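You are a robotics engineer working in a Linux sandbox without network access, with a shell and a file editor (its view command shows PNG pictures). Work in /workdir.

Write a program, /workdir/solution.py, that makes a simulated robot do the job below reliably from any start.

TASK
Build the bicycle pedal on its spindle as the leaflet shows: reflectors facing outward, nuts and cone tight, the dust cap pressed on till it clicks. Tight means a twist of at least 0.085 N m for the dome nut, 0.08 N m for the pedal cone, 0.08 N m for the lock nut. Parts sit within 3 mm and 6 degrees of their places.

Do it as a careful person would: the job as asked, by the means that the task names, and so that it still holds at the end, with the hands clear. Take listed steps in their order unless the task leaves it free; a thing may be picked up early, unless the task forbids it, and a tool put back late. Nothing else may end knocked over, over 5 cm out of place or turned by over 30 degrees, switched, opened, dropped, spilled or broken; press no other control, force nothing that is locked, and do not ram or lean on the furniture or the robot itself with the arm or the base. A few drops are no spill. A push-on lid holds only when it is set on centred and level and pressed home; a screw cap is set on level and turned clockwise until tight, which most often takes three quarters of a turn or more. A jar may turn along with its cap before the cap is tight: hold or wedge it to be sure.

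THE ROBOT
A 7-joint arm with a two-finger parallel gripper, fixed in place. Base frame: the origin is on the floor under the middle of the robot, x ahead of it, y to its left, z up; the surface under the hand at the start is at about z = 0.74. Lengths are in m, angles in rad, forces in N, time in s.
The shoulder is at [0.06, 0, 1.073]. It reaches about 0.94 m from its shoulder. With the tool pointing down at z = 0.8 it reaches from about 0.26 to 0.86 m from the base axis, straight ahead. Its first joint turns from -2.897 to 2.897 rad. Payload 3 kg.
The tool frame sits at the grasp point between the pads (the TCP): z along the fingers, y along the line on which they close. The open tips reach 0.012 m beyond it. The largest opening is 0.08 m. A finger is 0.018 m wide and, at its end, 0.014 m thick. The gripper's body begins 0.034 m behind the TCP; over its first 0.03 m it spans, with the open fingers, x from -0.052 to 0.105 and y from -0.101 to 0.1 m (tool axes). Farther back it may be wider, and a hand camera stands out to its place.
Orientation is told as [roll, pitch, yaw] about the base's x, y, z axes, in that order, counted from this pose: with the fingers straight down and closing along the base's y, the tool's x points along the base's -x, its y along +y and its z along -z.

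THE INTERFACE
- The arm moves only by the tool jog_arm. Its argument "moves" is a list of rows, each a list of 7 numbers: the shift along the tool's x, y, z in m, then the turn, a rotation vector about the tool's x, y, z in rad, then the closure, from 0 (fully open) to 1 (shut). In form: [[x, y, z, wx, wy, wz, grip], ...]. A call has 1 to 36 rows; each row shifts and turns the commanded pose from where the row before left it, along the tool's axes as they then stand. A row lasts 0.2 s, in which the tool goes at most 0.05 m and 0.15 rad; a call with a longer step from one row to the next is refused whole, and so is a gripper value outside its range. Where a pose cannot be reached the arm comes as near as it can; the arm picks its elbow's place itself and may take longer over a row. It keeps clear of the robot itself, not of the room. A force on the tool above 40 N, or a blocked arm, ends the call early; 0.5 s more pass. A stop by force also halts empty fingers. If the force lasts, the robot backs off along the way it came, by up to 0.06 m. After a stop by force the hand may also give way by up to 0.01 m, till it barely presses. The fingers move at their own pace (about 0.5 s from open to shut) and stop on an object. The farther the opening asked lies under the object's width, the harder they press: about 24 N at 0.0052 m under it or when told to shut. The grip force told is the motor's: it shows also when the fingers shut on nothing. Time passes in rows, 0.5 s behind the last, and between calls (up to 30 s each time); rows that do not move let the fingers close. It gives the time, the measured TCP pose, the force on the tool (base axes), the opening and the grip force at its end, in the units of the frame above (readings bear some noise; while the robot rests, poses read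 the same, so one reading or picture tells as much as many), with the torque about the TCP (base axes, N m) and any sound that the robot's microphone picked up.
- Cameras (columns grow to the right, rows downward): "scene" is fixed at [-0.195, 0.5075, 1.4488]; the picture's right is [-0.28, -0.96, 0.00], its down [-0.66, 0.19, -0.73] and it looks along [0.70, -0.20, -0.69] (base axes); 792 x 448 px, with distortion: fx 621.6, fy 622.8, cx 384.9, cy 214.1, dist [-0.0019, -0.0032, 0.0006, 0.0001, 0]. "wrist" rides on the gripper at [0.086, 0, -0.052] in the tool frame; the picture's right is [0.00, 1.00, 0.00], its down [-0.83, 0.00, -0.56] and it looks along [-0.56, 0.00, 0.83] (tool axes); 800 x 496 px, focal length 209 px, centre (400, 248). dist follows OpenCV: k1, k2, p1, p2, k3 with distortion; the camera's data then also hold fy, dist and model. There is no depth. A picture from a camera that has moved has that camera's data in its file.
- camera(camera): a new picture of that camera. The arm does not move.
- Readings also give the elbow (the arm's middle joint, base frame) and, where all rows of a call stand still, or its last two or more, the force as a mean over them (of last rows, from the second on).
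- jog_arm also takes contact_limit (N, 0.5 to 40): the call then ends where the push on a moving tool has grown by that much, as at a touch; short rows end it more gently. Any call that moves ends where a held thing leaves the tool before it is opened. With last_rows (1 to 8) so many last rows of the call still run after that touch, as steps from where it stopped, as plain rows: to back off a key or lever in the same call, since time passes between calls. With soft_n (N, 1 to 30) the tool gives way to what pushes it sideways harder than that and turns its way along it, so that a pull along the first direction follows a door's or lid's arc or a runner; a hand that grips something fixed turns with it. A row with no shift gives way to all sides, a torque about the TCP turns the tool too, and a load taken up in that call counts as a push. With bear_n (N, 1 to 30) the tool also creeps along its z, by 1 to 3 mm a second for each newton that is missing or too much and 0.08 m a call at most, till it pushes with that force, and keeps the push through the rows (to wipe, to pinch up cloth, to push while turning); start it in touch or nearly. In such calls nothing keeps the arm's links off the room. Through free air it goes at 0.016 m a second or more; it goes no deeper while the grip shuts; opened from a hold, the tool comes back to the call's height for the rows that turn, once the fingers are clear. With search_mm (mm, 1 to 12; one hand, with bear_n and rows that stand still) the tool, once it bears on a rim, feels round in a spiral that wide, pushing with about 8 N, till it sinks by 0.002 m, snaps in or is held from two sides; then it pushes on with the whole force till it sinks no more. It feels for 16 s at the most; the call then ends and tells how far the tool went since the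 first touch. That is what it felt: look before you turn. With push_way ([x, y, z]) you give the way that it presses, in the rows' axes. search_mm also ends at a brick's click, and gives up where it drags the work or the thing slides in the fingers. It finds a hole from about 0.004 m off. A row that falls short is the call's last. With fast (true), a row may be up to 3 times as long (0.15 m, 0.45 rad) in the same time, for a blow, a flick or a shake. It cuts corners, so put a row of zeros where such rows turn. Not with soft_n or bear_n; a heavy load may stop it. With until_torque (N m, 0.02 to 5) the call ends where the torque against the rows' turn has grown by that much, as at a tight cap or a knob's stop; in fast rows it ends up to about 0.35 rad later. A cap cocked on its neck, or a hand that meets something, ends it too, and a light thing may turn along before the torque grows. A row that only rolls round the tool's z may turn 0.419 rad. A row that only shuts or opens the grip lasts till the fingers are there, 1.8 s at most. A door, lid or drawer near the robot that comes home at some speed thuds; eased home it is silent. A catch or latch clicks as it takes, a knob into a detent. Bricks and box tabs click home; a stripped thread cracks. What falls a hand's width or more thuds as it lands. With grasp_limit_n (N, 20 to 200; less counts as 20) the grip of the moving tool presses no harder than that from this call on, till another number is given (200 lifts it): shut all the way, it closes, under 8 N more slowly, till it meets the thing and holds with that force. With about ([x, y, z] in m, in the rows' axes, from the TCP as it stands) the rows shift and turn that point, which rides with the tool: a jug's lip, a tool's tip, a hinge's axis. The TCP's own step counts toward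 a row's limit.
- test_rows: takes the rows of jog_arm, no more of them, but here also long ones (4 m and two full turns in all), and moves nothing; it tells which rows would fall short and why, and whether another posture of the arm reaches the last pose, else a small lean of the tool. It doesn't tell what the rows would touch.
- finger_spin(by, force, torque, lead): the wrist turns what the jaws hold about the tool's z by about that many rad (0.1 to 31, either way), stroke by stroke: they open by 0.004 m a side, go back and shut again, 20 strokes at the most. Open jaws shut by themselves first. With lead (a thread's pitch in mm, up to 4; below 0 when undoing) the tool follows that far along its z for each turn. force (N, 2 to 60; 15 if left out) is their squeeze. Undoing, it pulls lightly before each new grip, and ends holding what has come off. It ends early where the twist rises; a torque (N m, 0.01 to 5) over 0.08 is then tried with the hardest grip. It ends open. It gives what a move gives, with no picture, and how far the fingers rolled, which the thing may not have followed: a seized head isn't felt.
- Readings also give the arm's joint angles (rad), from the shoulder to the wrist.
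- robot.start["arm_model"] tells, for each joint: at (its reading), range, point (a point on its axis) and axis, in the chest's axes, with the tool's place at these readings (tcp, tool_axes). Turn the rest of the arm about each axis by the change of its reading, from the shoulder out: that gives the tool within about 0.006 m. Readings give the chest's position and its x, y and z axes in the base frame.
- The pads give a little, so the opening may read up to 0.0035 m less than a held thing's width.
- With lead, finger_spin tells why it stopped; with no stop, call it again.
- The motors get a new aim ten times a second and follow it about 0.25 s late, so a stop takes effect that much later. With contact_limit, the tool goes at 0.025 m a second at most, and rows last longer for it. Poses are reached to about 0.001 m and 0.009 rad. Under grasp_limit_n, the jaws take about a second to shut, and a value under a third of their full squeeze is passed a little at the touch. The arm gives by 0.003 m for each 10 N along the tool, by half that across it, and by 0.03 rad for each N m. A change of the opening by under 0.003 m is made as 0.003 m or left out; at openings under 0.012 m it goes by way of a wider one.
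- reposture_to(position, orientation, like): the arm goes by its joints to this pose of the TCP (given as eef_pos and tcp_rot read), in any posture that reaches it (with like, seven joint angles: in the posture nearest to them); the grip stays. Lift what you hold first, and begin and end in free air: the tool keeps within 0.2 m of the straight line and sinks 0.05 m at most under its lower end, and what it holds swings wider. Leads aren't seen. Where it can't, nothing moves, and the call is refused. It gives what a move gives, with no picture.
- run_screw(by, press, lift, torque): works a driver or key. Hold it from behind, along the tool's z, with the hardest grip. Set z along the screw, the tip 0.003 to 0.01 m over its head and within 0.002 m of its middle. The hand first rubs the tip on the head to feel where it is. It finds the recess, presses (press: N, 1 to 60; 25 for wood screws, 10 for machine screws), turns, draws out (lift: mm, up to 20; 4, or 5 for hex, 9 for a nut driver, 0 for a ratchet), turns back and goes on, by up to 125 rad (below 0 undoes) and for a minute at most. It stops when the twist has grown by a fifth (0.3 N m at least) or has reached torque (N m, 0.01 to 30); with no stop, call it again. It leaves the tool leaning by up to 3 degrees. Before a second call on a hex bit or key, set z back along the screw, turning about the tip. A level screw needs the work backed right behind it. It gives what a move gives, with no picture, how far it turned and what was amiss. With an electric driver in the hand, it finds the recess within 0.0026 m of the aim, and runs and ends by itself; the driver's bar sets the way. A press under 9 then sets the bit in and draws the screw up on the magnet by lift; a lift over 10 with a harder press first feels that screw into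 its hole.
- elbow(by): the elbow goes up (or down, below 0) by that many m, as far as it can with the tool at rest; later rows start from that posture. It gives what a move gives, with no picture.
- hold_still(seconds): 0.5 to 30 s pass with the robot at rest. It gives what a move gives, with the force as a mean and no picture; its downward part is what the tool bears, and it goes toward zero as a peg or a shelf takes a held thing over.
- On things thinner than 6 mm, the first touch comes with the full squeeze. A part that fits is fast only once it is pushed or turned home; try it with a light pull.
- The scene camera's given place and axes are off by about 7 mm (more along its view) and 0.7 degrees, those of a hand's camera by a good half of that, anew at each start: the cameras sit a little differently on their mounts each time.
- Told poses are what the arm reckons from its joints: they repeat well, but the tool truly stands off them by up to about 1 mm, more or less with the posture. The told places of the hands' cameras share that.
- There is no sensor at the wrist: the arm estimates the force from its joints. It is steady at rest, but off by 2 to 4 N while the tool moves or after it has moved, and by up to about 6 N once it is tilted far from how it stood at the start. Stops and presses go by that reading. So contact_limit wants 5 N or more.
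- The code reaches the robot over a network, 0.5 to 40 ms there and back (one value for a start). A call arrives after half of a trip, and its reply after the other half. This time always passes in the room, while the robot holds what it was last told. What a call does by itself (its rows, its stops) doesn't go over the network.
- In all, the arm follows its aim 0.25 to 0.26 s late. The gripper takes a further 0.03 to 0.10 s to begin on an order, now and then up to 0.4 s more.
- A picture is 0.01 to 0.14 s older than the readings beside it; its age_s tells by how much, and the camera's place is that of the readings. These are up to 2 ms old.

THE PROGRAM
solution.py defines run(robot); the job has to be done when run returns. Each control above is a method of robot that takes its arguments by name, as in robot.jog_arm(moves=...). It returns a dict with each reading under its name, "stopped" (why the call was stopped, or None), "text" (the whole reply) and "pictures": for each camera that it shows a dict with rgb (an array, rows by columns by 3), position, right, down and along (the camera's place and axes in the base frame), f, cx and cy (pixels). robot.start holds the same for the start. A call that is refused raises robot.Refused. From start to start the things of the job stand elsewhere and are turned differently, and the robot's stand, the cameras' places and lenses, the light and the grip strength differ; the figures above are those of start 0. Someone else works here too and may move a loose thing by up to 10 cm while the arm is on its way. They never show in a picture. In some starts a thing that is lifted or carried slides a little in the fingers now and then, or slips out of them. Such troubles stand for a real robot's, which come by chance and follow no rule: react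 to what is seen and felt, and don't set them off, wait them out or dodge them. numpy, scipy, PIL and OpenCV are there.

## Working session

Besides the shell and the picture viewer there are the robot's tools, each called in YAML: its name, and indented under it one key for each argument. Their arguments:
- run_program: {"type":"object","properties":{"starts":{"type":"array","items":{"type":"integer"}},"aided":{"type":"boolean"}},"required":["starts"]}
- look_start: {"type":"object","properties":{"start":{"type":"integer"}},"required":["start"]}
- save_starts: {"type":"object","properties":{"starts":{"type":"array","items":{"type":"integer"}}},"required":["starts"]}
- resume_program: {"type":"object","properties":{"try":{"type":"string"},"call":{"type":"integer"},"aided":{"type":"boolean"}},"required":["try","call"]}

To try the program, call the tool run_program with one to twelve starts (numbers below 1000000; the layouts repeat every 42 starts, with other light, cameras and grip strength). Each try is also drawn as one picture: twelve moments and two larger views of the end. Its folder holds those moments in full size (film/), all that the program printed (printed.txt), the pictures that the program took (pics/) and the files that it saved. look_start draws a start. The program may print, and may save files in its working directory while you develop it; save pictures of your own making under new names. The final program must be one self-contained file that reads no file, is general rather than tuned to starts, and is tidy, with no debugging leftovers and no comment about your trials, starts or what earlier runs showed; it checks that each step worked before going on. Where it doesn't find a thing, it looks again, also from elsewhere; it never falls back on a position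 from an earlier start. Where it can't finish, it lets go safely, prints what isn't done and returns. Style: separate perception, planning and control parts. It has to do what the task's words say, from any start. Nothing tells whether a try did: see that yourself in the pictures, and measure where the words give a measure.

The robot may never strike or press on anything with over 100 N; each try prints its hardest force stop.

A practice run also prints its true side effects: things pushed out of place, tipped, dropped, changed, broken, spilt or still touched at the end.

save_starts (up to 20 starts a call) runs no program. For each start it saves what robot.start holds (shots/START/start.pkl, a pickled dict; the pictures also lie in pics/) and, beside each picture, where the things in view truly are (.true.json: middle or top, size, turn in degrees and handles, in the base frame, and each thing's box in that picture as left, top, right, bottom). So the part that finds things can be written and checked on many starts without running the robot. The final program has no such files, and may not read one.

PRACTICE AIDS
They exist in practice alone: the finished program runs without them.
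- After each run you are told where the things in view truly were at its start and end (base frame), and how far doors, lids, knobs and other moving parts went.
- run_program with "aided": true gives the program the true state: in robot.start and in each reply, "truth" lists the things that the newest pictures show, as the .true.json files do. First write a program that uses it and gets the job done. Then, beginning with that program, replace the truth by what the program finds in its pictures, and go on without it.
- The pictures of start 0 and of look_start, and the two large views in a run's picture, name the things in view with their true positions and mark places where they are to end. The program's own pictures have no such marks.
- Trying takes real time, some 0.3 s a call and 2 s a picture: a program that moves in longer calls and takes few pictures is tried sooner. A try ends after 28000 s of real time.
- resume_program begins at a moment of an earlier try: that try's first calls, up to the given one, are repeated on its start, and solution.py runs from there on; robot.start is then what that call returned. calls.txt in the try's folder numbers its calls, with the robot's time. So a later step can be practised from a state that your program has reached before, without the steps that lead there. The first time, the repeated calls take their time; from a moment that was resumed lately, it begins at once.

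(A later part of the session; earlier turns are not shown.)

```bash
cd /workdir; cat src/f_workshop.py
```

```text
# ======================================================================================
# Finding and fetching parts
# ======================================================================================

class Workshop:
    """Knows where things are, and fetches parts."""

    def __init__(self, arm):
        self.arm = arm
        self.stand = self.tray = self.leaflet = self.table = None
        self.evidence = self.background = None      # the survey's views: whole, and with the kit's parts left out
        self.parts, self.failed_grasps = [], []
        self.held = self.hold = self.taken_with = None

    def fixtures(self):
        things = (STAND, self.stand), (TRAY, self.tray), (LEAFLET, self.leaflet)
        return [(shape, pose) for shape, pose in things if pose is not None]

    def obstacles(self, *but):
        return self.fixtures() + [(part.kind.shape, part.pose) for part in self.parts
                                  if not part.lost and part not in (self.held, *but)]

    def loose_parts(self, *but):
        return [part for part in self.parts if not (part.fitted or part.lost or part in (self.held, *but))]

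    def screens(self, part):
        """The things that may hide a part from the camera."""
        at = self.arm.aim if part is self.held else part.pose
        return [(shape, pose) for shape, pose in self.obstacles(part) if norm((pose - at)[:2, 3]) < 130 + shape.radius]

    def room(self, *but):
        return Room(self.table, self.evidence, self.obstacles(*but), self.failed_grasps)

    def load(self):
        return [(self.held.kind.shape, self.hold)] if self.held else []

    def travel(self, goal):
        self.arm.go(*route(self.arm.aim, goal, self.arm.gap, self.obstacles(), self.load()))
        if self.has_dropped():
            raise Dropped
        self.arm.raise_elbow()

    def look_from(self, tool):
        self.travel(tool)
        view = self.arm.look()
        view.hand += [(shape, view.tool @ hold) for shape, hold in self.load()]
        return view

    def look_at(self, place, twists):
        """Close views of a place, one for each twist with which the arm gets there."""
        arm, views = self.arm, []
        for twist in twists:
            for tool in islice(viewpoints(place, twist, arm.gap, self.obstacles()), 4):
                if arm.can_reach(*route(arm.aim, tool, arm.gap, self.obstacles())):
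                    views.append(self.look_from(tool))
                    break
        return views

    def rise(self, height):
        self.arm.go(drawn_in(shift(z=max(0, height - self.arm.aim[2, 3])) @ self.arm.aim, 4), stride=15)

    # ---- Finding ----

    def first_views(self):
        """The pictures at the start, then ones from a sweep high over the tables."""
        pictures = self.arm.robot.start["pictures"]
        yield View(pictures["scene"])
        yield View(pictures["wrist"], self.arm.mount, self.arm.gap)
        first = bearing_of(self.arm.aim[:3, 3])
        for bearing in (*np.arange(first, 1.9, 0.5), *np.arange(1.5, -1.9, -0.5)):
            self.arm.go(lookout(carry(upright(*SHOULDER, bearing), [520, 0, 0])))
            yield self.arm.look()

    def find_fixtures(self):
        """Finds the tray, the stand and the leaflet; returns the views from above that showed them."""
        self.rise(LOOKOUT_Z)
        for view in self.first_views():
            work = find_work(Evidence([view]), SHOULDER, 900)
            if work:
                tray, stand = work
                near = np.sign(wrap(bearing_of(self.arm.aim[:3, 3]) - bearing_of(stand[:3, 3]))) or 1
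                views = [self.look_from(lookout(stand[:3, 3], 130 * side)) for side in (near, -near)]
                evidence = Evidence(views)
                work = find_work(evidence, tray[:3, 3], 150)
                if work:
                    self.tray, self.stand = work
                    self.leaflet = find_leaflet(evidence, self.stand)
                    return views
        raise Unfinished("the stand and the tray of the pedal's kit were not found")

    def beside_stand(self, side):
        place = self.stand[:3, 3] + carry(turn(z=yaw_of(self.leaflet)), [270 * side, -20, 190])
        return within_reach(place, bearing_of(place))

    def survey(self):
        """Looks at the stand from all round, which also shows how the hand camera sits, and finds the parts."""
        far = self.find_fixtures()
        side = np.sign(wrap(bearing_of(self.arm.aim[:3, 3]) - bearing_of(self.stand[:3, 3]))) or 1
        far.append(self.look_from(self.beside_stand(side)))
        place = self.stand[:3, 3] + [0, 0, 170]
        near = [self.look_from(drawn_in(tool_pose(place, bearing_of(place) + twist) @ shift(x=-15)))
                for twist in np.radians([-100, -45, 10, 65, 120, 180])]
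        far.append(self.look_from(self.beside_stand(-side)))
        self.stand, self.arm.mount, score = calibrate(refined(Evidence(near), STAND_PATTERN, self.stand), near, far)
        note('stand', ps(self.stand), 'cal %.2f' % score, (inv(CAMERA_MOUNT) @ self.arm.mount)[:3, 3].round(1))  #D
        if score < 0.6 * SHARP:
            raise Setback("the pictures of the stand do not agree")
        for view in near + far:
            view.clarity = self.arm.clarity = min(1, score / SHARP)
        self.evidence = Evidence(near + far)
        self.leaflet = refined(self.evidence, LEAFLET_PATTERN, self.leaflet)
        self.tray = fit_pose(TRAY, refined(self.evidence, TRAY_PATTERN, self.tray), near + far, ON_TABLE, COARSE)
        note('tray', ps(self.tray), 'leaflet', ps(self.leaflet))  #D
        self.parts = [Part(kind, self.tray @ place, place, stowed=True) for kind, place in TRAY_PLACES]
        self.parts += [Part(kind, self.stand, lost=True) for kind in LOOSE_KINDS]
        self.table = table_top(self.evidence, self.stand[:3, 3])
        for _ in range(2):      # the parts that are found first may hide others in some of the views
            find_parts(near + far, self.parts, self.stand[:3, 3], self.table, self.obstacles())
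        self.background = Evidence(near + far, self.obstacles()[3:])

    def follow_tray(self, views):
        """Follows the tray if it has been moved, with the parts that are still in it."""
        before, self.tray = self.tray, follow_tray(self.tray, views)
        for part in self.parts:
            if part.stowed and (part.lost or self.tray is not before):
                pose, score = settle(part.kind, [self.tray @ part.place], views, self.screens(part))
                note(' tray', ps(self.tray), part.kind.name, part.lost, '%.2f' % score)  #D
                if score > SEEN or not part.lost:
                    part.pose, part.lost = pose if score > SEEN else self.tray @ part.place, False

    def check_neighbours(self, views, place):
        """A falling part may knock others. Returns the loose parts round a place that are no longer where they were."""
        near = [part for part in self.loose_parts() if not part.stowed and norm(part.pose[:2, 3] - place[:2]) < 130]
        for part in near:
            pose, score = settle(part.kind, [part.pose], views, self.screens(part))
            note(' neighbour', part.kind.name, 'moved %.1f %.2f' % (norm((pose - part.pose)[:3, 3]), score))  #D
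            part.pose, part.lost = pose if score > SEEN else part.pose, 0 < score <= SEEN
        return [part for part in near if part.lost]

    def leads(self, part, views, centre, radius):
        """Places where the colour of a lost part shows anew, and the evidence for them."""
        steel = part.kind.colour == "steel"     # which does not show against the end plate
        evidence = Evidence(views, [thing for thing in self.obstacles()[2:] if steel or not is_ground(*thing)])
        ground = self.room().ground(grid(centre, radius, 3))
        return fresh_patches(evidence, self.background, part.kind, ground, self.table), evidence

    def sighting(self, part, views, place):
        """The pose that a lost part most likely has, near a place or back in the tray, and the merit of that."""
        seeds, evidence = self.leads(part, views, place, 130)
        options = list(stray_sightings(evidence, self.background, part.kind, seeds[:8], self.table, self.obstacles()))
        if part.place is not None:
            options.append(stowed_sighting(part, self.tray, views, self.obstacles()))
        return best_of(options)

    def tours(self):
        """Ever more views for the search: none, two from high up, then those of two rounds lower down."""
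        around = carry(upright(*self.stand[:3, 3], yaw_of(self.leaflet)),
                       [[0, -170, 0], [-220, -170, 0], [-220, 40, 0], [220, 40, 0], [220, -170, 0]])
        yield []
        yield [self.look_from(lookout(self.stand[:3, 3], 130 * side)) for side in SIDES]
        for places, twist in ((around, 0.3), (around[::-1], 2.4)):
            yield [view for place in places for view in self.look_at(place, [twist])]

    def locate(self, part):
        """Searches for a lost part: where it was last known, then ever farther afield. Returns whether it is found."""
        views, visited, knocked, best = [], [], [], (None, 0.0)
        for tour in self.tours():
            views += tour
            places = list(self.leads(part, views, self.stand[:3, 3], 480)[0][:4]) if tour else [part.pose[:3, 3]]
            while places and best[1] < CERTAIN:
                place = on_table(places.pop(0))
                if any(norm(place - other) < 60 for other in visited):
                    continue
                visited.append(place)
                views += self.look_at(place, (0, 1.6, pi)) or [self.look_from(lookout(place))]
                self.follow_tray(views[-3:])
                if not part.lost:
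                    return True
                knocked += [(other, views[-3:]) for other in self.check_neighbours(views[-3:], place)]
                pose, merit = self.sighting(part, views[-3:], place)
                note(' SIGHTING', part.kind.name, place.round(), pose is not None and ps(pose), '%.2f' % merit)  #D
                middle = on_table(carry(pose, part.kind.shape.middle)) if merit > LIKELY else place
                if all(norm(middle - other) >= 60 for other in visited):
                    places.insert(0, middle)
                else:
                    best = best_of([best, (pose, merit)])
            if best[1] > (CONVINCING if tour else CERTAIN):
                break
        else:
            find_parts(views, [part], self.stand[:3, 3], self.table, self.obstacles())
        self.accept(part, *best)
        for other, near in knocked:
            self.accept(other, *self.sighting(other, near, other.pose[:3, 3]))
        return not part.lost

    def accept(self, part, pose, merit):
        if part.lost and merit > LIKELY:
            part.pose, part.lost = pose, False
            part.stowed = part.place is not None and norm((pose - self.tray @ part.place)[:3, 3]) < 3
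            note(' accept', part.kind.name, ps(pose), '%.2f' % merit)  #D

    def confirm(self, part, views):
        """Checks that a part is where it was thought to be, and takes its pose anew.

        A faint match counts for more each time that a search has led back to the same spot.
        """
        guesses = [part.pose] if part.stowed else lookalikes(part.kind, part.pose)
        pose, score = settle(part.kind, guesses, views, self.screens(part))
        note(' confirm', part.kind.name, ps(pose), 'moved %.1f' % norm((pose - part.pose)[:3, 3]), '%.2f' % score)  #D
        doubts = sum(norm(place - part.pose[:3, 3]) < 8 for place in part.missed_at)
        if score < SEEN * max(0.5, 1 - 0.15 * doubts):
            part.lost, part.missed_at = True, (*part.missed_at, part.pose[:3, 3])
            raise Setback(f"the {part.kind.name} is not where it was")
        part.pose = pose

    # ---- Fetching ----

    def pick(self, part, plan):
        """Takes a part with the grasp that plan() gives, planning anew if the part turns out to rest otherwise."""
        def as_expected(distance, angle):
            change = inv(expected) @ part.pose
            return norm(change[:3, 3]) < distance and norm(rotvec(change)) < angle

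        arm, views = self.arm, []
        for distance in (1.5, 3, 5, 5):
            grasp, expected = plan(), part.pose
            if (not views or norm(rotvec(inv(arm.aim) @ grasp.tool)) > 0.3 or norm((arm.aim - grasp.tool)[:2, 3]) > 25
                    or abs(arm.gap - grasp.gap) > 3):
                self.rise(TABLE_Z + 110)
                arm.jaws(grasp.gap)
                views.append(self.look_from(drawn_in(shift(z=max(45, TABLE_Z + 110 - grasp.tool[2, 3])) @ grasp.tool)))
                self.confirm(part, views)
            if as_expected(distance, distance / 30):
                arm.go(drawn_in(shift(z=26) @ part.pose @ inv(expected) @ grasp.tool, 4))
                views.append(arm.look())
                self.confirm(part, views)
                if as_expected(distance + 3, 0.2):
                    tool = part.pose @ inv(expected) @ grasp.tool
                    return self.grip(part, replace(grasp, tool=shift(z=max(0, (grasp.tool - tool)[2, 3])) @ tool))
        raise Setback(f"the pictures of the {part.kind.name} do not agree")

    def grip(self, part, grasp):
        """Lowers the open hand from over a part, closes it, looks how it holds the part, and lifts that."""
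        arm, kind = self.arm, part.kind
        self.failed_grasps.append(grasp.tool)
        arm.reach_down(grasp.tool)
        arm.jaws(0)
        if not max(0.7 * min(kind.width, grasp.width) - 1, 1) < arm.gap < grasp.width + 3:
            part.lost = True
            raise Setback(f"the jaws closed to {arm.gap:.1f} mm on the {kind.name}")
        self.failed_grasps = []
        view = arm.look()
        tag(kind.name + ' gripped')  #D
        self.hold = hold_at_rest(kind, part.pose, view, self.screens(part))
        self.held, self.taken_with, part.stowed = part, Grasp(view.tool, arm.gap), False
        note(' took', kind.name, 'gap %.1f' % arm.gap, 'lean %.0f twist %.0f' % (np.degrees(lean_of(arm.aim[2, :3])), np.degrees(twist_of(arm.aim))), 'hold', ps(POINTING_DOWN @ self.hold))  #D
        for tool in way_out(arm.aim, arm.gap, self.obstacles(), self.load()):
            note(' WAY OUT', (tool - arm.aim)[:3, 3].round())  #D
            arm.move(tool, stride=4, contact_limit=9)
        self.rise(arm.aim[2, 3] + 25)

    def has_dropped(self):
        return self.held and self.arm.gap < 0.4 * self.taken_with.width

    def check_hold(self):
        """Looks at how the part hangs in the fingers."""
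        if self.has_dropped():
            raise Dropped
        self.hold = hold_in_flight(self.held.kind, self.hold, self.arm.look(), self.screens(self.held))

    def release(self, opening=10):
        part, self.held = self.held, None
        part.pose = self.arm.measured @ self.hold
        self.arm.jaws(self.arm.gap + opening)

    def landing(self, part, hold, width, spots, *via):
        """The best pose in which the arm can set a part down, coming by way of some others; or None."""
        room, start = self.room(part), (self.arm.aim, *via)[-1]
        for _, tool in islice(landings(part, hold, width, spots, room), 12):
            way = route(start, drawn_in(shift(z=15) @ tool, 4), width, room.obstacles, [(part.kind.shape, hold)])
            if self.arm.can_reach(*via, *way, tool):
                return tool
        return None

    def put_down(self):
        """Leaves the held part on the table, upright or one step nearer to that; failing this, where it was taken."""
        arm, part = self.arm, self.held
        tool = self.landing(part, self.hold, arm.gap, self.room().free_spots(part.pose[:3, 3]))
        tool = self.taken_with.tool if tool is None else tool
        self.travel(drawn_in(shift(z=15) @ tool, 4))
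        for _ in range(2):
            arm.move(shift(z=-0.5) @ tool, stride=1.5, contact_limit=6)
        self.release()
        self.rise(TABLE_Z + 120)
        note(' put down', part.kind.name, ps(part.pose), 'lean %.0f' % np.degrees(lean_of(arm.aim[2, :3])))  #D
        if tool is self.taken_with.tool:
            return
        if tilt_of(part.pose) < part.kind.steadiness + 0.1:
            part.pose = upright(*on_table(part.pose[:3, 3]), yaw_of(part.pose))
            part.lost = part.kind is REFLECTOR_KIND     # it topples easily, which a single view does not show
        else:
            flat = laid_flat(part.kind, part.pose, ())
            part.pose, part.lost = flat, norm(rotvec(inv(flat) @ part.pose)) > 0.4

    def bring_closer(self, part, others=rescuing_grasps):
        """Moves a part to a free spot within easy reach."""
        def plan():
            spots = self.room(part).free_spots(part.pose[:3, 3])
            for grasp in islice(moving_grasps(part, spots, self.room(part), others), 25):
                way = route(self.arm.aim, drawn_in(shift(z=60) @ grasp.tool), grasp.gap, self.obstacles())
                if self.arm.can_reach(*way, grasp.tool) and self.landing(
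                        part, inv(grasp.tool) @ part.pose, grasp.width, spots, *way) is not None:
                    return grasp
            raise NoGrasp(f"there is no way to take the {part.kind.name}")

        self.pick(part, plan)
        self.put_down()

    def make_room(self, part):
        """Moves aside the loose part that is most in the way of taking another."""
        loose = self.loose_parts(part)
        room, things = self.room(part, *loose), [(other.kind.shape, other.pose) for other in loose]
        grasp = next(moving_grasps(part, room.free_spots(part.pose[:3, 3]), room), None)
        gaps = clearances(grasp.tool, grasp.gap, things)[1:] if grasp else ()
        if min(gaps, default=np.inf) > 10:
            raise NoGrasp(f"there is no way to take the {part.kind.name}")
        note(' MAKE ROOM', loose[gaps.argmin()].kind.name, gaps.min())  #D
        self.bring_closer(loose[gaps.argmin()])

    def rake(self, part):
        """Pushes a part that is beyond the hand's reach along the table, with a tread as the rake."""
        def plan():
            for grasp in fitting_grasps(tread, self.room(tread)):
                if any(raking_strokes(part, inv(grasp.tool) @ tread.pose, self.room(part, tread))):
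                    return grasp
            raise NoGrasp(f"the {part.kind.name} is out of reach")

        arm = self.arm
        treads = [other for other in self.loose_parts(part) if other.kind is TREAD_KIND]
        if not treads:
            raise NoGrasp(f"the {part.kind.name} is out of reach")
        tread = min(treads, key=lambda tread: norm(tread.pose[:2, 3]))
        self.pick(tread, plan)
        for start, end in islice(raking_strokes(part, self.hold, self.room(part)), 1):
            note(' RAKE', ps(start), ps(end))  #D
            self.travel(drawn_in(shift(z=30) @ start, 4))
            self.check_hold()
            arm.reach_down(start)
            part.pose, part.lost = shift(*(end - start)[:3, 3]) @ part.pose, True
            arm.move(end, stride=4, contact_limit=9)
            self.rise(arm.aim[2, 3] + 40)
        self.put_down()

    def drag(self, part):
        """Draws a part out of a corner, with a fingertip bearing on it."""
        arm = self.arm
        for above, start, end in islice(dragging_strokes(part, self.room(part)), 12):
            if arm.can_reach(*route(arm.aim, above, OPEN, self.obstacles()), start, end):
                note(' DRAG', ps(start), (end - start)[:3, 3].round())  #D
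                self.rise(TABLE_Z + 110)
                arm.jaws(OPEN)
                self.travel(above)
                part.lost, self.failed_grasps = True, [start]
                arm.move(shift(z=4) @ start, stride=4, contact_limit=9)
                arm.move(shift(z=-4) @ start, shift(z=-4) @ start, stride=1.5, contact_limit=6)
                start, way = shift(z=-1.5) @ arm.aim, shift(*(end - start)[:3, 3])
                arm.move(start, start, sync=False)
                arm.move(way @ start, way @ start, stride=3, contact_limit=15)
                part.pose = way @ part.pose
                return self.rise(arm.aim[2, 3] + 40)
        raise NoGrasp(f"there is no way to take the {part.kind.name}")

    def make_accessible(self, part):
        """Does something about a part that cannot be taken for fitting as it rests."""
        remedies = self.bring_closer, self.make_room, self.rake, partial(self.bring_closer, others=searched_grasps)
        for remedy in (self.drag, *remedies) if len(self.failed_grasps) > 2 else (*remedies, self.drag):
            with suppress(NoGrasp):
                return remedy(part)
        raise NoGrasp(f"there is no way to take the {part.kind.name}")

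    def fetch(self, part):
        """Ends with the part in the fingers, in a hold that suits its fitting."""
        def plan():
            grasp = next(fitting_grasps(part, self.room(part)), None)
            if grasp is None or len(self.failed_grasps) > 2:
                raise NoGrasp(f"the {part.kind.name} cannot be taken as it rests")
            return grasp

        if self.held:
            self.put_down()
        for _ in range(7):
            if part.lost and not self.locate(part):
                raise Unfinished(f"the {part.kind.name} is nowhere to be seen")
            try:
                return self.pick(part, plan)
            except NoGrasp:
                self.make_accessible(part)
        raise Setback(f"the {part.kind.name} does not come to rest upright")

    def clear_the_way(self):
        """Brings closer those parts that are out of reach, or that the growing pedal would hem in."""
        def attempt(part):
            if self.held:
                self.put_down()
            room = Room(self.table, self.evidence, [*self.fixtures(), (WHOLE_PEDAL, self.stand)])
            with suppress(NoGrasp):
                for _ in range(4):
                    if (not part.lost or self.locate(part)) and not any(fitting_grasps(part, room)):
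                        self.make_accessible(part)

        for part in self.parts:
            if part.place is None:
                self.persist(lambda: attempt(part))

    # ---- Mending ----

    def persist(self, action, attempts=10):
        """Repeats an action until it goes through, drawing the hand back after each setback."""
        for _ in range(attempts):
            try:
                return action()
            except Setback as setback:
                print(f"Setback: {setback}.")
                note('SETBACK', setback, self.arm.aim[:3, 3].round())  #D
                self.draw_back()
        raise Unfinished("there were too many setbacks")

    def draw_back(self):
        """Lifts the hand clear, and takes note if it has lost what it held."""
        for _ in range(2):
            with suppress(Setback):
                if self.has_dropped():
                    self.held.pose, self.held.lost, self.held = self.arm.measured @ self.hold, True, None
                if not self.held and self.arm.closure == 1:
                    self.arm.jaws(self.arm.gap + 10)
                return self.rise(max(TABLE_Z + 170, self.arm.aim[2, 3] + 20))

    def withdraw(self):
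        """Leaves what the hand holds on the table, and lifts the hand clear of everything."""
        def attempt():
            if self.held:
                self.put_down()
            self.rise(LOOKOUT_Z)

        with suppress(Exception):
            self.persist(attempt, 3)
```

```bash
cd /workdir; cat src/d_planning.py
```

```text
# ======================================================================================
# Planning
# ======================================================================================

UPPER_ARM, FOREARM, HAND_LENGTH, WRIST_OFFSET = 326.6, 392.8, 207.0, 88.0
TWIST_RANGE, LEAST_BEND, MOST_LEAN = (-2.0, 3.55), -0.25, 1.0
SPARE_GAP = 14.0
MARGIN = 18.0
LOOKOUT_Z, CEILING = 1065.0, 1135.0


def outward_of(tool):
    """The direction away from the shoulder and across the fingers, in the tool frame."""
    way = (tool[:3, 3] - SHOULDER) @ tool[:3, :2]
    return way / norm(way)


def wrist_of(tool):
    return carry(tool, [*(-WRIST_OFFSET * outward_of(tool)), -HAND_LENGTH])


def reach_left(tool):
    return UPPER_ARM + FOREARM - norm(wrist_of(tool) - SHOULDER)


def forearm_of(wrist):
    """The direction from the wrist to the elbow, with the elbow up."""
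    span = min(norm(SHOULDER - wrist), UPPER_ARM + FOREARM)
    way = (SHOULDER - wrist) / norm(SHOULDER - wrist)
    up = np.array([0, 0, 1]) - way[2] * way
    cosine = (FOREARM ** 2 - UPPER_ARM ** 2 + span ** 2) / (2 * span * FOREARM)
    return cosine * way + np.sqrt(max(1 - cosine ** 2, 0)) * up / norm(up)


def reachable(tool, spare=4.0):
    x, y = outward_of(tool)
    twists = twist_of(tool), twist_of(tool) + wrap(np.arctan2(-y, -x) - twist_of(tool))
    forearm = -forearm_of(wrist_of(tool)) @ tool[:3, :3]
    return (reach_left(tool) >= spare and norm(tool[:2, 3]) > 290
            and np.arctan2(forearm[:2] @ [x, y], forearm[2]) > LEAST_BEND
            and TWIST_RANGE[0] <= min(twists) and max(twists) <= TWIST_RANGE[1])


def drawn_in(tool, spare=8.0):
    """The pose, brought toward the shoulder as far as the arm's length demands."""
    inward = upright(0, 0, 0, bearing_of(tool[:3, 3]))[:3, 0] * -2
    while reach_left(tool) < spare:
        tool = shift(*inward) @ tool
    return tool


def arm_balls(tool):
    """Centres and radii of balls that fill the wrist and the forearm, whose motor and bar lie on the left."""
    wrist, outward = wrist_of(tool), tool[:3, :2] @ outward_of(tool)
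    left, back = np.cross(outward, tool[:3, 2]), forearm_of(wrist)
    balls = [(carry(tool, [0, 0, -z]), 48) for z in (125, 160, 200, 245)]
    balls += [(wrist + 44 * outward, 50), (wrist, 50), (wrist + 42 * left, 54), (wrist + 84 * left, 54)]
    balls += [(wrist + 80 * left + along * back, 42) for along in (45, 85, 125, 165)]
    balls += [(wrist + along * back, 62) for along in (200, 245, 290, 340, 390)]
    return tuple(map(np.array, zip(*balls)))


def gap_between(shape, pose, other, other_pose):
    apart = norm(carry(pose, shape.middle) - carry(other_pose, other.middle)) - shape.radius - other.radius
    if apart > 25:
        return apart
    relative = inv(other_pose) @ pose
    return min(other.distance(carry(relative, shape.skeleton)).min(),
               shape.distance(carry(inv(relative), other.skeleton)).min())


def clearances(tool, gap, obstacles, load=()):
    """How far the hand's body and the arm stay from the table, and the hand, arm and load from each obstacle.

    The very fingertips are left out, as they have to come near whatever a part rests on.
    """
    bodies = [(hand_shape(round(gap), TIP - 3), tool), (CAMERA_HOUSING, tool), (WRIST_HANDLE, tool)]
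    bodies += [(shape, tool @ hold) for shape, hold in load]
    centres, radii = arm_balls(tool)
    found = [min(carry(tool, HAND_BODY)[:, 2].min(), (centres[:, 2] - radii).min()) - TABLE_Z]
    for shape, pose in obstacles:
        links = (shape.distance(carry(inv(pose), centres)) - radii).min()
        found.append(min(links, *(gap_between(*body, shape, pose) for body in bodies)))
    return np.array(found)


def crowding(distances, wanted=15.0):
    """A cost that grows as obstacles come nearer than wanted, and steeply once they touch."""
    return np.sum((1 - distances / wanted).clip(min=0) ** 2) + 10 * np.sum((2.5 - distances).clip(min=0))


def ranked(options, extra_cost, limit):
    """(cost, option) pairs under a limit, the cheapest first, once extra_cost, which is slow to find, is added."""
    heap = [(cost, index, False, option) for index, (cost, option) in enumerate(options)]
    heapify(heap)
    while heap and heap[0][0] < limit:
        cost, index, complete, option = heappop(heap)
        if complete:
            yield cost, option
        else:
            heappush(heap, (cost + extra_cost(option), index, True, option))


def twist_cost(tool):
    return 0.3 * ((twist_of(tool) - TWIST_MIDDLE) / TWIST_SPAN) ** 4


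def lean_cost(lean):
    return abs(lean) + 2 * lean ** 2


def between(start, goal, share):
    swivel = swivel_between(start, goal)
    spin = rotvec(inv(start) @ turn(z=-swivel) @ goal)
    return nudged(start, share * np.r_[(goal - start)[:3, 3], 0, 0, swivel]) @ turn(*(share * spin))


def path_length(start, goal, stride, sweep):
    """Into how many steps of at most stride and sweep the way between two poses divides."""
    swivel = swivel_between(start, goal)
    spin = norm(rotvec(inv(start) @ turn(z=-swivel) @ goal))
    return max(1, int(np.ceil(max(norm((goal - start)[:3, 3]) / stride, (abs(swivel) + spin) / sweep) - 1e-6)))


def route(start, goal, gap, obstacles, load=()):
    """Waypoints across and down to the goal. A load is kept low, so that it cannot fall far, till it has to climb."""
    def waypoint(share, height):
        tool = between(start, goal, share)
        return drawn_in(shift(z=height - tool[2, 3]) @ tool, min(4, reach_left(start), reach_left(goal)))

    def clear_height(share, least):
        options = []
        for height in np.arange(least, max(least + 1, CEILING), 15):
            tool = waypoint(share, height)
            over_table = [lowest(shape, tool @ hold) - TABLE_Z - MARGIN for shape, hold in load]
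            options.append((height, min(*clearances(tool, gap, obstacles, load), *over_table, MARGIN)))
            if options[-1][1] == MARGIN:
                break
        return best_of(options)[0]

    heights = [max(start[2, 3], TABLE_Z + 66) if load else max(start[2, 3], goal[2, 3], TABLE_Z + 110)]
    shares = np.linspace(0, 1, 1 + path_length(start, shift(z=(start - goal)[2, 3]) @ goal, 20, 0.2))
    for share in shares:
        heights.append(clear_height(share, heights[-1]))
    heights = [*heights[2:], max(heights[-1], goal[2, 3])]     # each climb is made one waypoint early
    tools = [waypoint(share, height) for share, height in zip(shares, heights)]
    corners = [tool for before, tool, after in zip(tools, tools[1:], tools[2:])
               if norm((before + after - 2 * tool)[:3, 3]) > 1 or reach_left(tool) < 6]
    return [tools[0], *corners, tools[-1], goal]


def way_out(tool, gap, obstacles, load):
    """Waypoints that draw a load out from under whatever overhangs it; none if it can be lifted straight up."""
    def is_covered(tool):
        points = carry(tool @ hold, shape.skeleton)
        return any(other.hides(carry(inv(at), points), carry(inv(at), tool[:3, 3] + [0, 0, 1e5]), 3).any()
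                   for other, at in obstacles if lowest(other, at) > top - 3)

    def cost(way):
        tools = [between(*way, share) for share in (0, 0.5, 1)] + [shift(z=25) @ way[1]]
        return sum(crowding(clearances(tool, gap, obstacles, load)) for tool in tools) + norm(way[1] - tool) / 20

    (shape, hold), = load
    top = highest(shape, tool @ hold)
    ways = ([shift(z=rise) @ tool, shift(*step, rise) @ tool]
            for rise, size in product((4, 8, 13), (15, 30, 50)) for step in polygon(size, 12) if is_covered(tool))
    return min((way for way in ways if reachable(way[1]) and not is_covered(way[1])), key=cost, default=[])


def tipped_outward(tool, angle):
    """The pose with the fingertips swung away from the shoulder, about the TCP."""
    bearing = bearing_of(tool[:3, 3])
    return nudged(tool, np.r_[0, 0, 0, angle * np.sin(bearing), -angle * np.cos(bearing), 0])


def within_reach(place, heading):
    """The pose, fingers down, that comes nearest to a place."""
    return drawn_in(tool_pose(place * np.r_[[max(1, 330 / norm(place[:2]))] * 2, 1], heading))


def lookout(place, aside=0.0):
    """A pose high over everything, from which a place and its surroundings are seen."""
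    bearing = bearing_of(place)
    return within_reach(carry(upright(*place[:2], LOOKOUT_Z, bearing), [-60, aside, 0]), bearing)


def viewpoints(place, twist, gap, obstacles):
    """Free poses with that twist that point at a place on the table, the closest first."""
    aimed = tool_pose(on_table(place), bearing_of(place) + twist)
    for distance, lean in product((130, 190, 260), (0, 0.15, 0.3, 0.45, 0.6, -0.3)):
        tool = tipped_outward(aimed, lean) @ shift(z=-distance)
        if reachable(tool, 15) and norm(tool[:2, 3]) > 350 and clearances(tool, gap, obstacles).min() > 22:
            yield tool


@dataclass
class Grasp:
    tool: np.ndarray
    width: float
    spare: float = SPARE_GAP

    @property
    def gap(self):
        return min(self.width + self.spare, OPEN)


def fingertips(tool, gap):
    return carry(tool, [[x, side * (gap / 2 + y), TIP] for side in SIDES for x in (-9, 0, 9) for y in (-3, 5, 14)])


class Room:
    """What there is round the hand: the table, evidence of where it is bare, obstacles, and grasps that failed."""

    def __init__(self, table, evidence, obstacles, failed=()):
        self.table, self.evidence, self.obstacles, self.failed = table, evidence, obstacles, failed
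        self.overhanging = [thing for thing in obstacles if lowest(*thing) > TABLE_Z + 37]

    def ground(self, points):
        return on_ground(points, self.obstacles)

    def cost(self, grasp):
        """Of bringing the hand straight down to a grasp."""
        tool, tips = grasp.tool, fingertips(grasp.tool, grasp.gap)
        below = self.ground(tips)
        if clearances(tool, grasp.gap, ())[0] < 0 or any(tips[:, 2] < below[:, 2] - 1):
            return np.inf
        low = tips[:, 2].min() < TABLE_Z + 15
        unknown = low * np.mean((1 - self.evidence.ever("table", below[None])[0]) * (below[:, 2] == TABLE_Z))
        sight = carry(tool, [*PAD[[9, 95, 99]], CAMERA_MOUNT[:3, 3]])
        hidden = sum(shape.hides(*np.split(carry(inv(pose), sight), [3]), 3).mean() for shape, pose in self.obstacles)
        tried = sum(norm((tool - other)[:3, 3]) < 8 and norm(rotvec(inv(other) @ tool)) < 0.4 for other in self.failed)
        above = min(clearances(shift(z=rise) @ tool, grasp.gap, self.overhanging).min() for rise in (15, 40))
        return (crowding(clearances(tool, grasp.gap, self.obstacles)) + 10 * max(0, 2.5 - above)
                + 4 * unknown + 2 * hidden + 6 * tried)

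    def free_spots(self, near):
        """Bare places away from the table's edge and from things, at three distances from the robot; with costs."""
        points = grid(on_table(SHOULDER), 850, 10)
        bare = 10 * cv2.distanceTransform((self.evidence.ever("table", points) > 0.5).astype(np.uint8), cv2.DIST_L2, 3)
        crowded = np.max([(130 if highest(shape, pose) > TABLE_Z + 30 else 85)
                          - shape.distance(carry(inv(pose), points + [0, 0, 5])) for shape, pose in self.obstacles], 0)
        cost = (3 * (60 - bare).clip(min=0) + 1.3 * crowded.clip(min=0)
                + (150 + self.table.distance(points)).clip(min=0) + 0.1 * norm(points - near, axis=-1))
        spots = []
        for radius in (480, 590, 690):
            ring = abs(norm(points[..., :2], axis=-1) - radius) < 45
            spots.append((cost[ring].min() / 50, points[ring][cost[ring].argmin()]))
        return [(cost - min(cost for cost, _ in spots), spot) for cost, spot in spots]


def fitting_options(part, pose, floor=TABLE_Z):
    """Grasps of a part that stands in this pose, in holds that suit its fitting; each with its cost."""
    kind = part.kind
    height = max(kind.grip_height, floor + TIP + 0.8 - pose[2, 3])
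    for heading in kind.headings if tilt_of(pose) < 0.1 else ():
        straight = pose @ tool_pose((0, 0, height), heading)
        for slant in np.arange(0, kind.slant + 1e-6, 0.017):
            tool = tipped_outward(straight, slant)
            if reachable(tool):
                cost = twist_cost(tool) + 5 * slant + 20 * abs(tool[2, 1]) + part.use_cost(inv(straight) @ pose)
                yield cost, Grasp(tool, kind.width)
                break


def fitting_grasps(part, room):
    """Those that there is room for, the best first."""
    floor = min(room.ground(part.pose[None, :3, 3])[0, 2], part.pose[2, 3] + 1)
    return (grasp for _, grasp in ranked(fitting_options(part, part.pose, floor), room.cost, 10))


def erecting_grasps(kind, pose):
    """Grasps near a part's top with the jaws level and across its bore, so that leaning the hand rights it."""
    height = kind.shape.skeleton[:, 2].max()
    level = max(height / 2, height - 11)
    point = carry(pose, [0, 0, level if tilt_of(pose) < 2.4 else height - level])
    floor = max(TABLE_Z, lowest(kind.shape, pose) - 10)
    for heading, width in kind.grips:
        across = pose[:3, :3] @ [-np.sin(heading), np.cos(heading), 0]
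        for lean in np.radians(np.arange(-55, 51, 5)) if abs(across[2]) < 0.13 else ():
            tool_at_zero = tool_pose((0, 0, 0), np.arctan2(-across[0], across[1]), lean)
            pad = carry(tool_at_zero, PAD)
            z = max(point[2] - pad[:, 2].mean(), floor + 0.8 - pad[:, 2].min())
            touching = pad[abs(pad[:, 2] + z - point[2]) < 3].mean(0)
            for aside in (0, -4, 4):
                tool = shift(*(point - touching + aside * np.cross(across, [0, 0, 1]))[:2], z) @ tool_at_zero
                yield 0.05 * abs(width - kind.width) + abs(aside) / 4 + lean_cost(lean), Grasp(tool, width)


def grasps_near(aims, kind, pose, room):
    """Those grasps near the aims that would hold a part, each with its cost."""
    shape = kind.shape
    for tool in aims:
        width, aside, cost = pinch(shape, inv(tool) @ pose)
        in_hollow = kind is CAP_KIND and abs(tool[:3, 1] @ pose[:3, 2]) > 0.5      # it would stay on the finger
        for spare in (SPARE_GAP, 6) if 0 < width < 66 and not in_hollow else ():
            tips = fingertips(tool @ shift(y=aside), width + spare)
            raised = shift(z=max(0, (room.ground(tips) - tips)[:, 2].max() + 0.8)) @ tool
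            hold = inv(raised) @ pose
            width, aside, cost = pinch(shape, hold)
            grasp = Grasp(raised @ shift(y=aside), width, spare)
            if cost < 9 and gap_between(hand_shape(round(grasp.gap)), grasp.tool, shape, pose) > 1.5:
                astray = [pinch(shape, shift(x, 0, z) @ hold) for x, z in ((-4, 1), (4, 1), (0, 3))]
                marginal = sum(abs(other - width) > min(4, width / 2) or risk > 9 for other, _, risk in astray)
                slant = lean_cost(lean_of(tool[2, :3])) + 3 * abs(tool[2, 1])
                overhang = norm((carry(pose, shape.middle) - tool[:3, 3])[:2]) / 30
                yield 2 + cost + 3 * marginal + slant + overhang + 1.5 * (spare < SPARE_GAP), grasp


def rescuing_grasps(kind, pose, room):
    """Grasps with level jaws, at the middle of a part or near its ends, however it rests."""
    shape, axis = kind.shape, max(pose[:2, :3].T, key=norm)
    extent = np.ptp(shape.skeleton, axis=0)
    reach = 0.35 * extent * (np.arange(3) == extent.argmax())
    points = carry(pose, [shape.middle + side * reach for side in ((0, *SIDES) if shape.radius > 18 else (0,))])
    aims = (tool_pose(point, np.arctan2(axis[1], axis[0]) + heading, lean) @ shift(z=-3)
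            for point, heading, lean in product(points, ALL_ROUND, (0, 0.3, -0.3, 0.6)))
    return grasps_near(aims, kind, pose, room)


def searched_grasps(kind, pose, room, count=6000):
    """Grasps that are found by trying aims all over a part, and then ever closer round the best of them."""
    note(' LAST RESORT', kind.name)  #D
    random, axes = np.random.default_rng(0), [axis for axis in pose[:3, :3].T if abs(axis[2]) < 0.6]
    aims, best = [], []
    for point, axis in zip(random.choice(carry(pose, kind.shape.skeleton), count), random.choice(axes, count)):
        heading = np.arctan2(-axis[0], axis[1]) + random.choice(ALL_ROUND[::12 if kind.shape.radius > 18 else 1])
        tool = tool_pose(point, heading, random.uniform(-0.85, 0.85)) @ turn(*random.normal(0, 0.12, 3))
        aims.append(tool @ shift(*random.uniform([-8, 0, -9], [8, 0, 0])))
    for spread in (1, 0.7, 0.5, 0.3):
        options = [*grasps_near(filter(reachable, aims), kind, pose, room), *best]
        best = sorted(options, key=lambda option: option[0] + room.cost(option[1]))[:15]
        aims = [grasp.tool @ shift(*random.normal(0, 4 * spread, 3)) @ turn(*random.normal(0, 0.1 * spread, 3))
                for _, grasp in best for _ in range(40)]
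    return best


def landing_stances(kind, pose, hold):
    """(cost, lean, height) of the hand to leave a part upright, an overturned one on its side, or any as it was."""
    level, options = lean_of(hold[:3, 2]), [(10, lean_of((pose @ inv(hold))[2, :3]))]
    if abs(hold[1, 2]) < max(0.14, kind.steadiness / 2):
        on_its_head = tilt_of(pose) > 2.4
        level -= np.sign(level or 1) * pi / 2 * on_its_head
        for short in np.unique(np.array([0, 0.5, 1]) * min(kind.steadiness, 0.3 if on_its_head else abs(level))):
            options.append((2 * short / kind.steadiness, level - np.sign(level) * short))
    for cost, lean in options:
        tool = tool_pose((0, 0, 0), 0, lean)
        foot, tips = lowest(kind.shape, tool @ hold), carry(tool, PAD)[:, 2].min() - 0.5
        if abs(lean) < MOST_LEAN and carry(tool, HAND_BODY)[:, 2].min() > min(foot, tips) + 2:
            yield cost + lean_cost(lean) + max(foot - tips, 0), lean, -min(foot, tips)


def least_landing_cost(kind, pose, grasp):
    return min(landing_stances(kind, pose, inv(grasp.tool) @ pose), default=(np.inf,))[0]


def prospect(part, pose, room):
    """The extra cost of going on with a part from this pose."""
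    kind = part.kind
    if tilt_of(pose) < 0.6:
        standing = upright(*on_table(pose[:3, 3]), yaw_of(pose))
        return min((cost for cost, _ in fitting_options(part, standing)), default=np.inf) if kind.period > pi else 0
    options = [(cost + least_landing_cost(kind, pose, grasp), grasp) for cost, grasp in erecting_grasps(kind, pose)]
    ways = ranked(options, lambda grasp: room.cost(grasp) if reachable(grasp.tool, 20) else np.inf, 8)
    return max(0, next(ways, (10,))[0] - 5)


def landings(part, hold, width, spots, room):
    """(cost, tool pose) pairs that leave a held part at one of the spots, the best first."""
    options, stances = [], landing_stances(part.kind, part.pose, hold)
    for (cost, lean, height), (spot_cost, spot), twist in product(stances, spots, np.arange(12) * pi / 6):
        tool = tool_pose(spot + [0, 0, height], bearing_of(spot) + twist, lean)
        if reachable(tool, 15):
            inward = max(0, -np.cos(twist) * np.sin(lean))
            options.append((cost + spot_cost + twist_cost(tool) + inward, tool))
    return ranked(options, lambda tool: room.cost(Grasp(tool, width)) + prospect(part, tool @ hold, room), 30)


def moving_grasps(part, spots, room, other_grasps=rescuing_grasps):
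    """Grasps to bring a part that is too far away, hemmed in or not upright to one of the spots, the best first."""
    def further_cost(grasp):
        ways = landings(part, inv(grasp.tool) @ pose, grasp.width, spots, room)
        return next(ways, (np.inf,))[0] - least_landing_cost(kind, pose, grasp)

    kind, pose = part.kind, part.pose
    options = [(cost + twist_cost(grasp.tool) + least_landing_cost(kind, pose, grasp), grasp)
               for cost, grasp in chain(erecting_grasps(kind, pose), other_grasps(kind, pose, room))
               if reachable(grasp.tool)]
    free = ranked(options, lambda grasp: room.cost(grasp) + 0.2 * (reach_left(grasp.tool) < 10), 40)
    for batch in iter(lambda: list(islice(free, 8)), []):
        yield from (grasp for _, grasp in ranked(batch, further_cost, 45))


def raking_strokes(part, hold, room):
    """Poses between which the foot of a tread in this hold pushes a part to where the hand can take it."""
    def further_cost(stroke):
        way = (stroke[1] - stroke[0])[:3, 3]
        cost = max(crowding(clearances(shift(*share * way) @ stroke[0], 24, room.obstacles, [(TREAD, hold)]), 10)
                   for share in np.linspace(0, 1, 6))
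        pushed = replace(part, pose=shift(*0.9 * way) @ part.pose)
        free = cost < 3 and all(gap_between(shape, pushed.pose, *thing) > 25 for thing in room.obstacles)
        return cost if free and any(moving_grasps(pushed, spots, room)) else np.inf

    shape, options = part.kind.shape, []
    place = on_table(carry(part.pose, shape.middle))
    spots = room.free_spots(place)
    for swerve, lean, face in product(np.arange(-4, 5) * 0.4, np.arange(0.1, 0.7, 0.08), QUARTERS):
        heading = bearing_of(place) + pi + swerve
        way = carry(turn(z=heading), [1, 0, 0])
        tool = tipped_outward(tool_pose(place, heading + face), lean)
        tool = shift(*(place - (tool @ hold)[:3, 3])[:2], TABLE_Z + 2 - lowest(TREAD, tool @ hold)) @ tool
        while gap_between(TREAD, tool @ hold, shape, part.pose) < 5:
            tool = shift(*-3 * way) @ tool
        stroke = tool, shift(*100 * way) @ tool
        if all(map(reachable, stroke)) and lowest(shape, part.pose) < TABLE_Z + 2:
            options.append((abs(swerve) + lean + twist_cost(tool), stroke))
    return (stroke for _, stroke in ranked(options, further_cost, 8))


def dragging_strokes(part, room):
    """Poses by which a fingertip of the open hand comes to a part, bears on its top, and draws it into the open."""
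    def gap(way):
        return min(gap_between(shape, shift(*way) @ part.pose, *thing) for thing in room.obstacles)

    def passing_cost(*ends):
        return max(crowding(clearances(between(*ends, share), OPEN, room.obstacles)) for share in (0.2, 0.5, 1))

    shape, starts = part.kind.shape, []
    points = carry(part.pose, shape.skeleton)
    top = points[points[:, 2] > points[:, 2].max() - 1]
    middle, fall = top.mean(0), [0, 0, points[:, 2].min() - TABLE_Z]
    ways = [np.r_[step, 0] for size in (45, 80, 120) for step in polygon(size, 24)]
    ways = [(norm(way) / 60 + max(0, 18 - gap(way - fall)) / 3, shift(*way)) for way in ways
            if room.table.distance(middle + way) < -50
            and all(gap(share * way + [0, 0, 2]) > min(gap([0, 0, 2]), 1) - 1 for share in np.linspace(0, 1, 13))]
    spots = [middle, *(0.25 * middle + 0.75 * top[(top[:, :2] @ way).argmax()] for way in polygon(1, 8))]
    for index, heading, lean, side in product(range(len(spots)), ALL_ROUND, (0, 0.2, -0.2, 0.45, -0.45, -0.7), SIDES):
        tool = tool_pose(spots[index], heading, lean) @ shift(-9 * np.sign(lean), side * (OPEN / 2 + 5), -TIP)
        tried = any(norm(tool - other) < 3 for other in room.failed)
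        if reachable(tool, 10):
            starts.append((bool(index) + lean_cost(lean) + twist_cost(tool) + 3 * tried, tool))
    for _, start in ranked(starts, lambda tool: room.cost(Grasp(tool, OPEN)), 25):
        above = shift(z=5) @ start @ shift(z=-40)
        ends = [(cost, way @ start) for cost, way in ways if reachable(way @ start) and passing_cost(start, above) < 25]
        for _, end in islice(ranked(ends, lambda end: passing_cost(start, end), 25), 1):
            yield above, start, end


def hops(kind):
    """Offsets from its seat at which a part is tried, one after the other."""
    yield np.eye(4)
    for size in (0.7, 1.4, 2.1):
        if kind in (FRAME_KIND, PLATE_KIND):
            yield from (turn(z=side * size * 0.035) for side in SIDES)
        yield from (shift(x, y) for x, y in polygon(size, 4 if size < 1 else 6))
```

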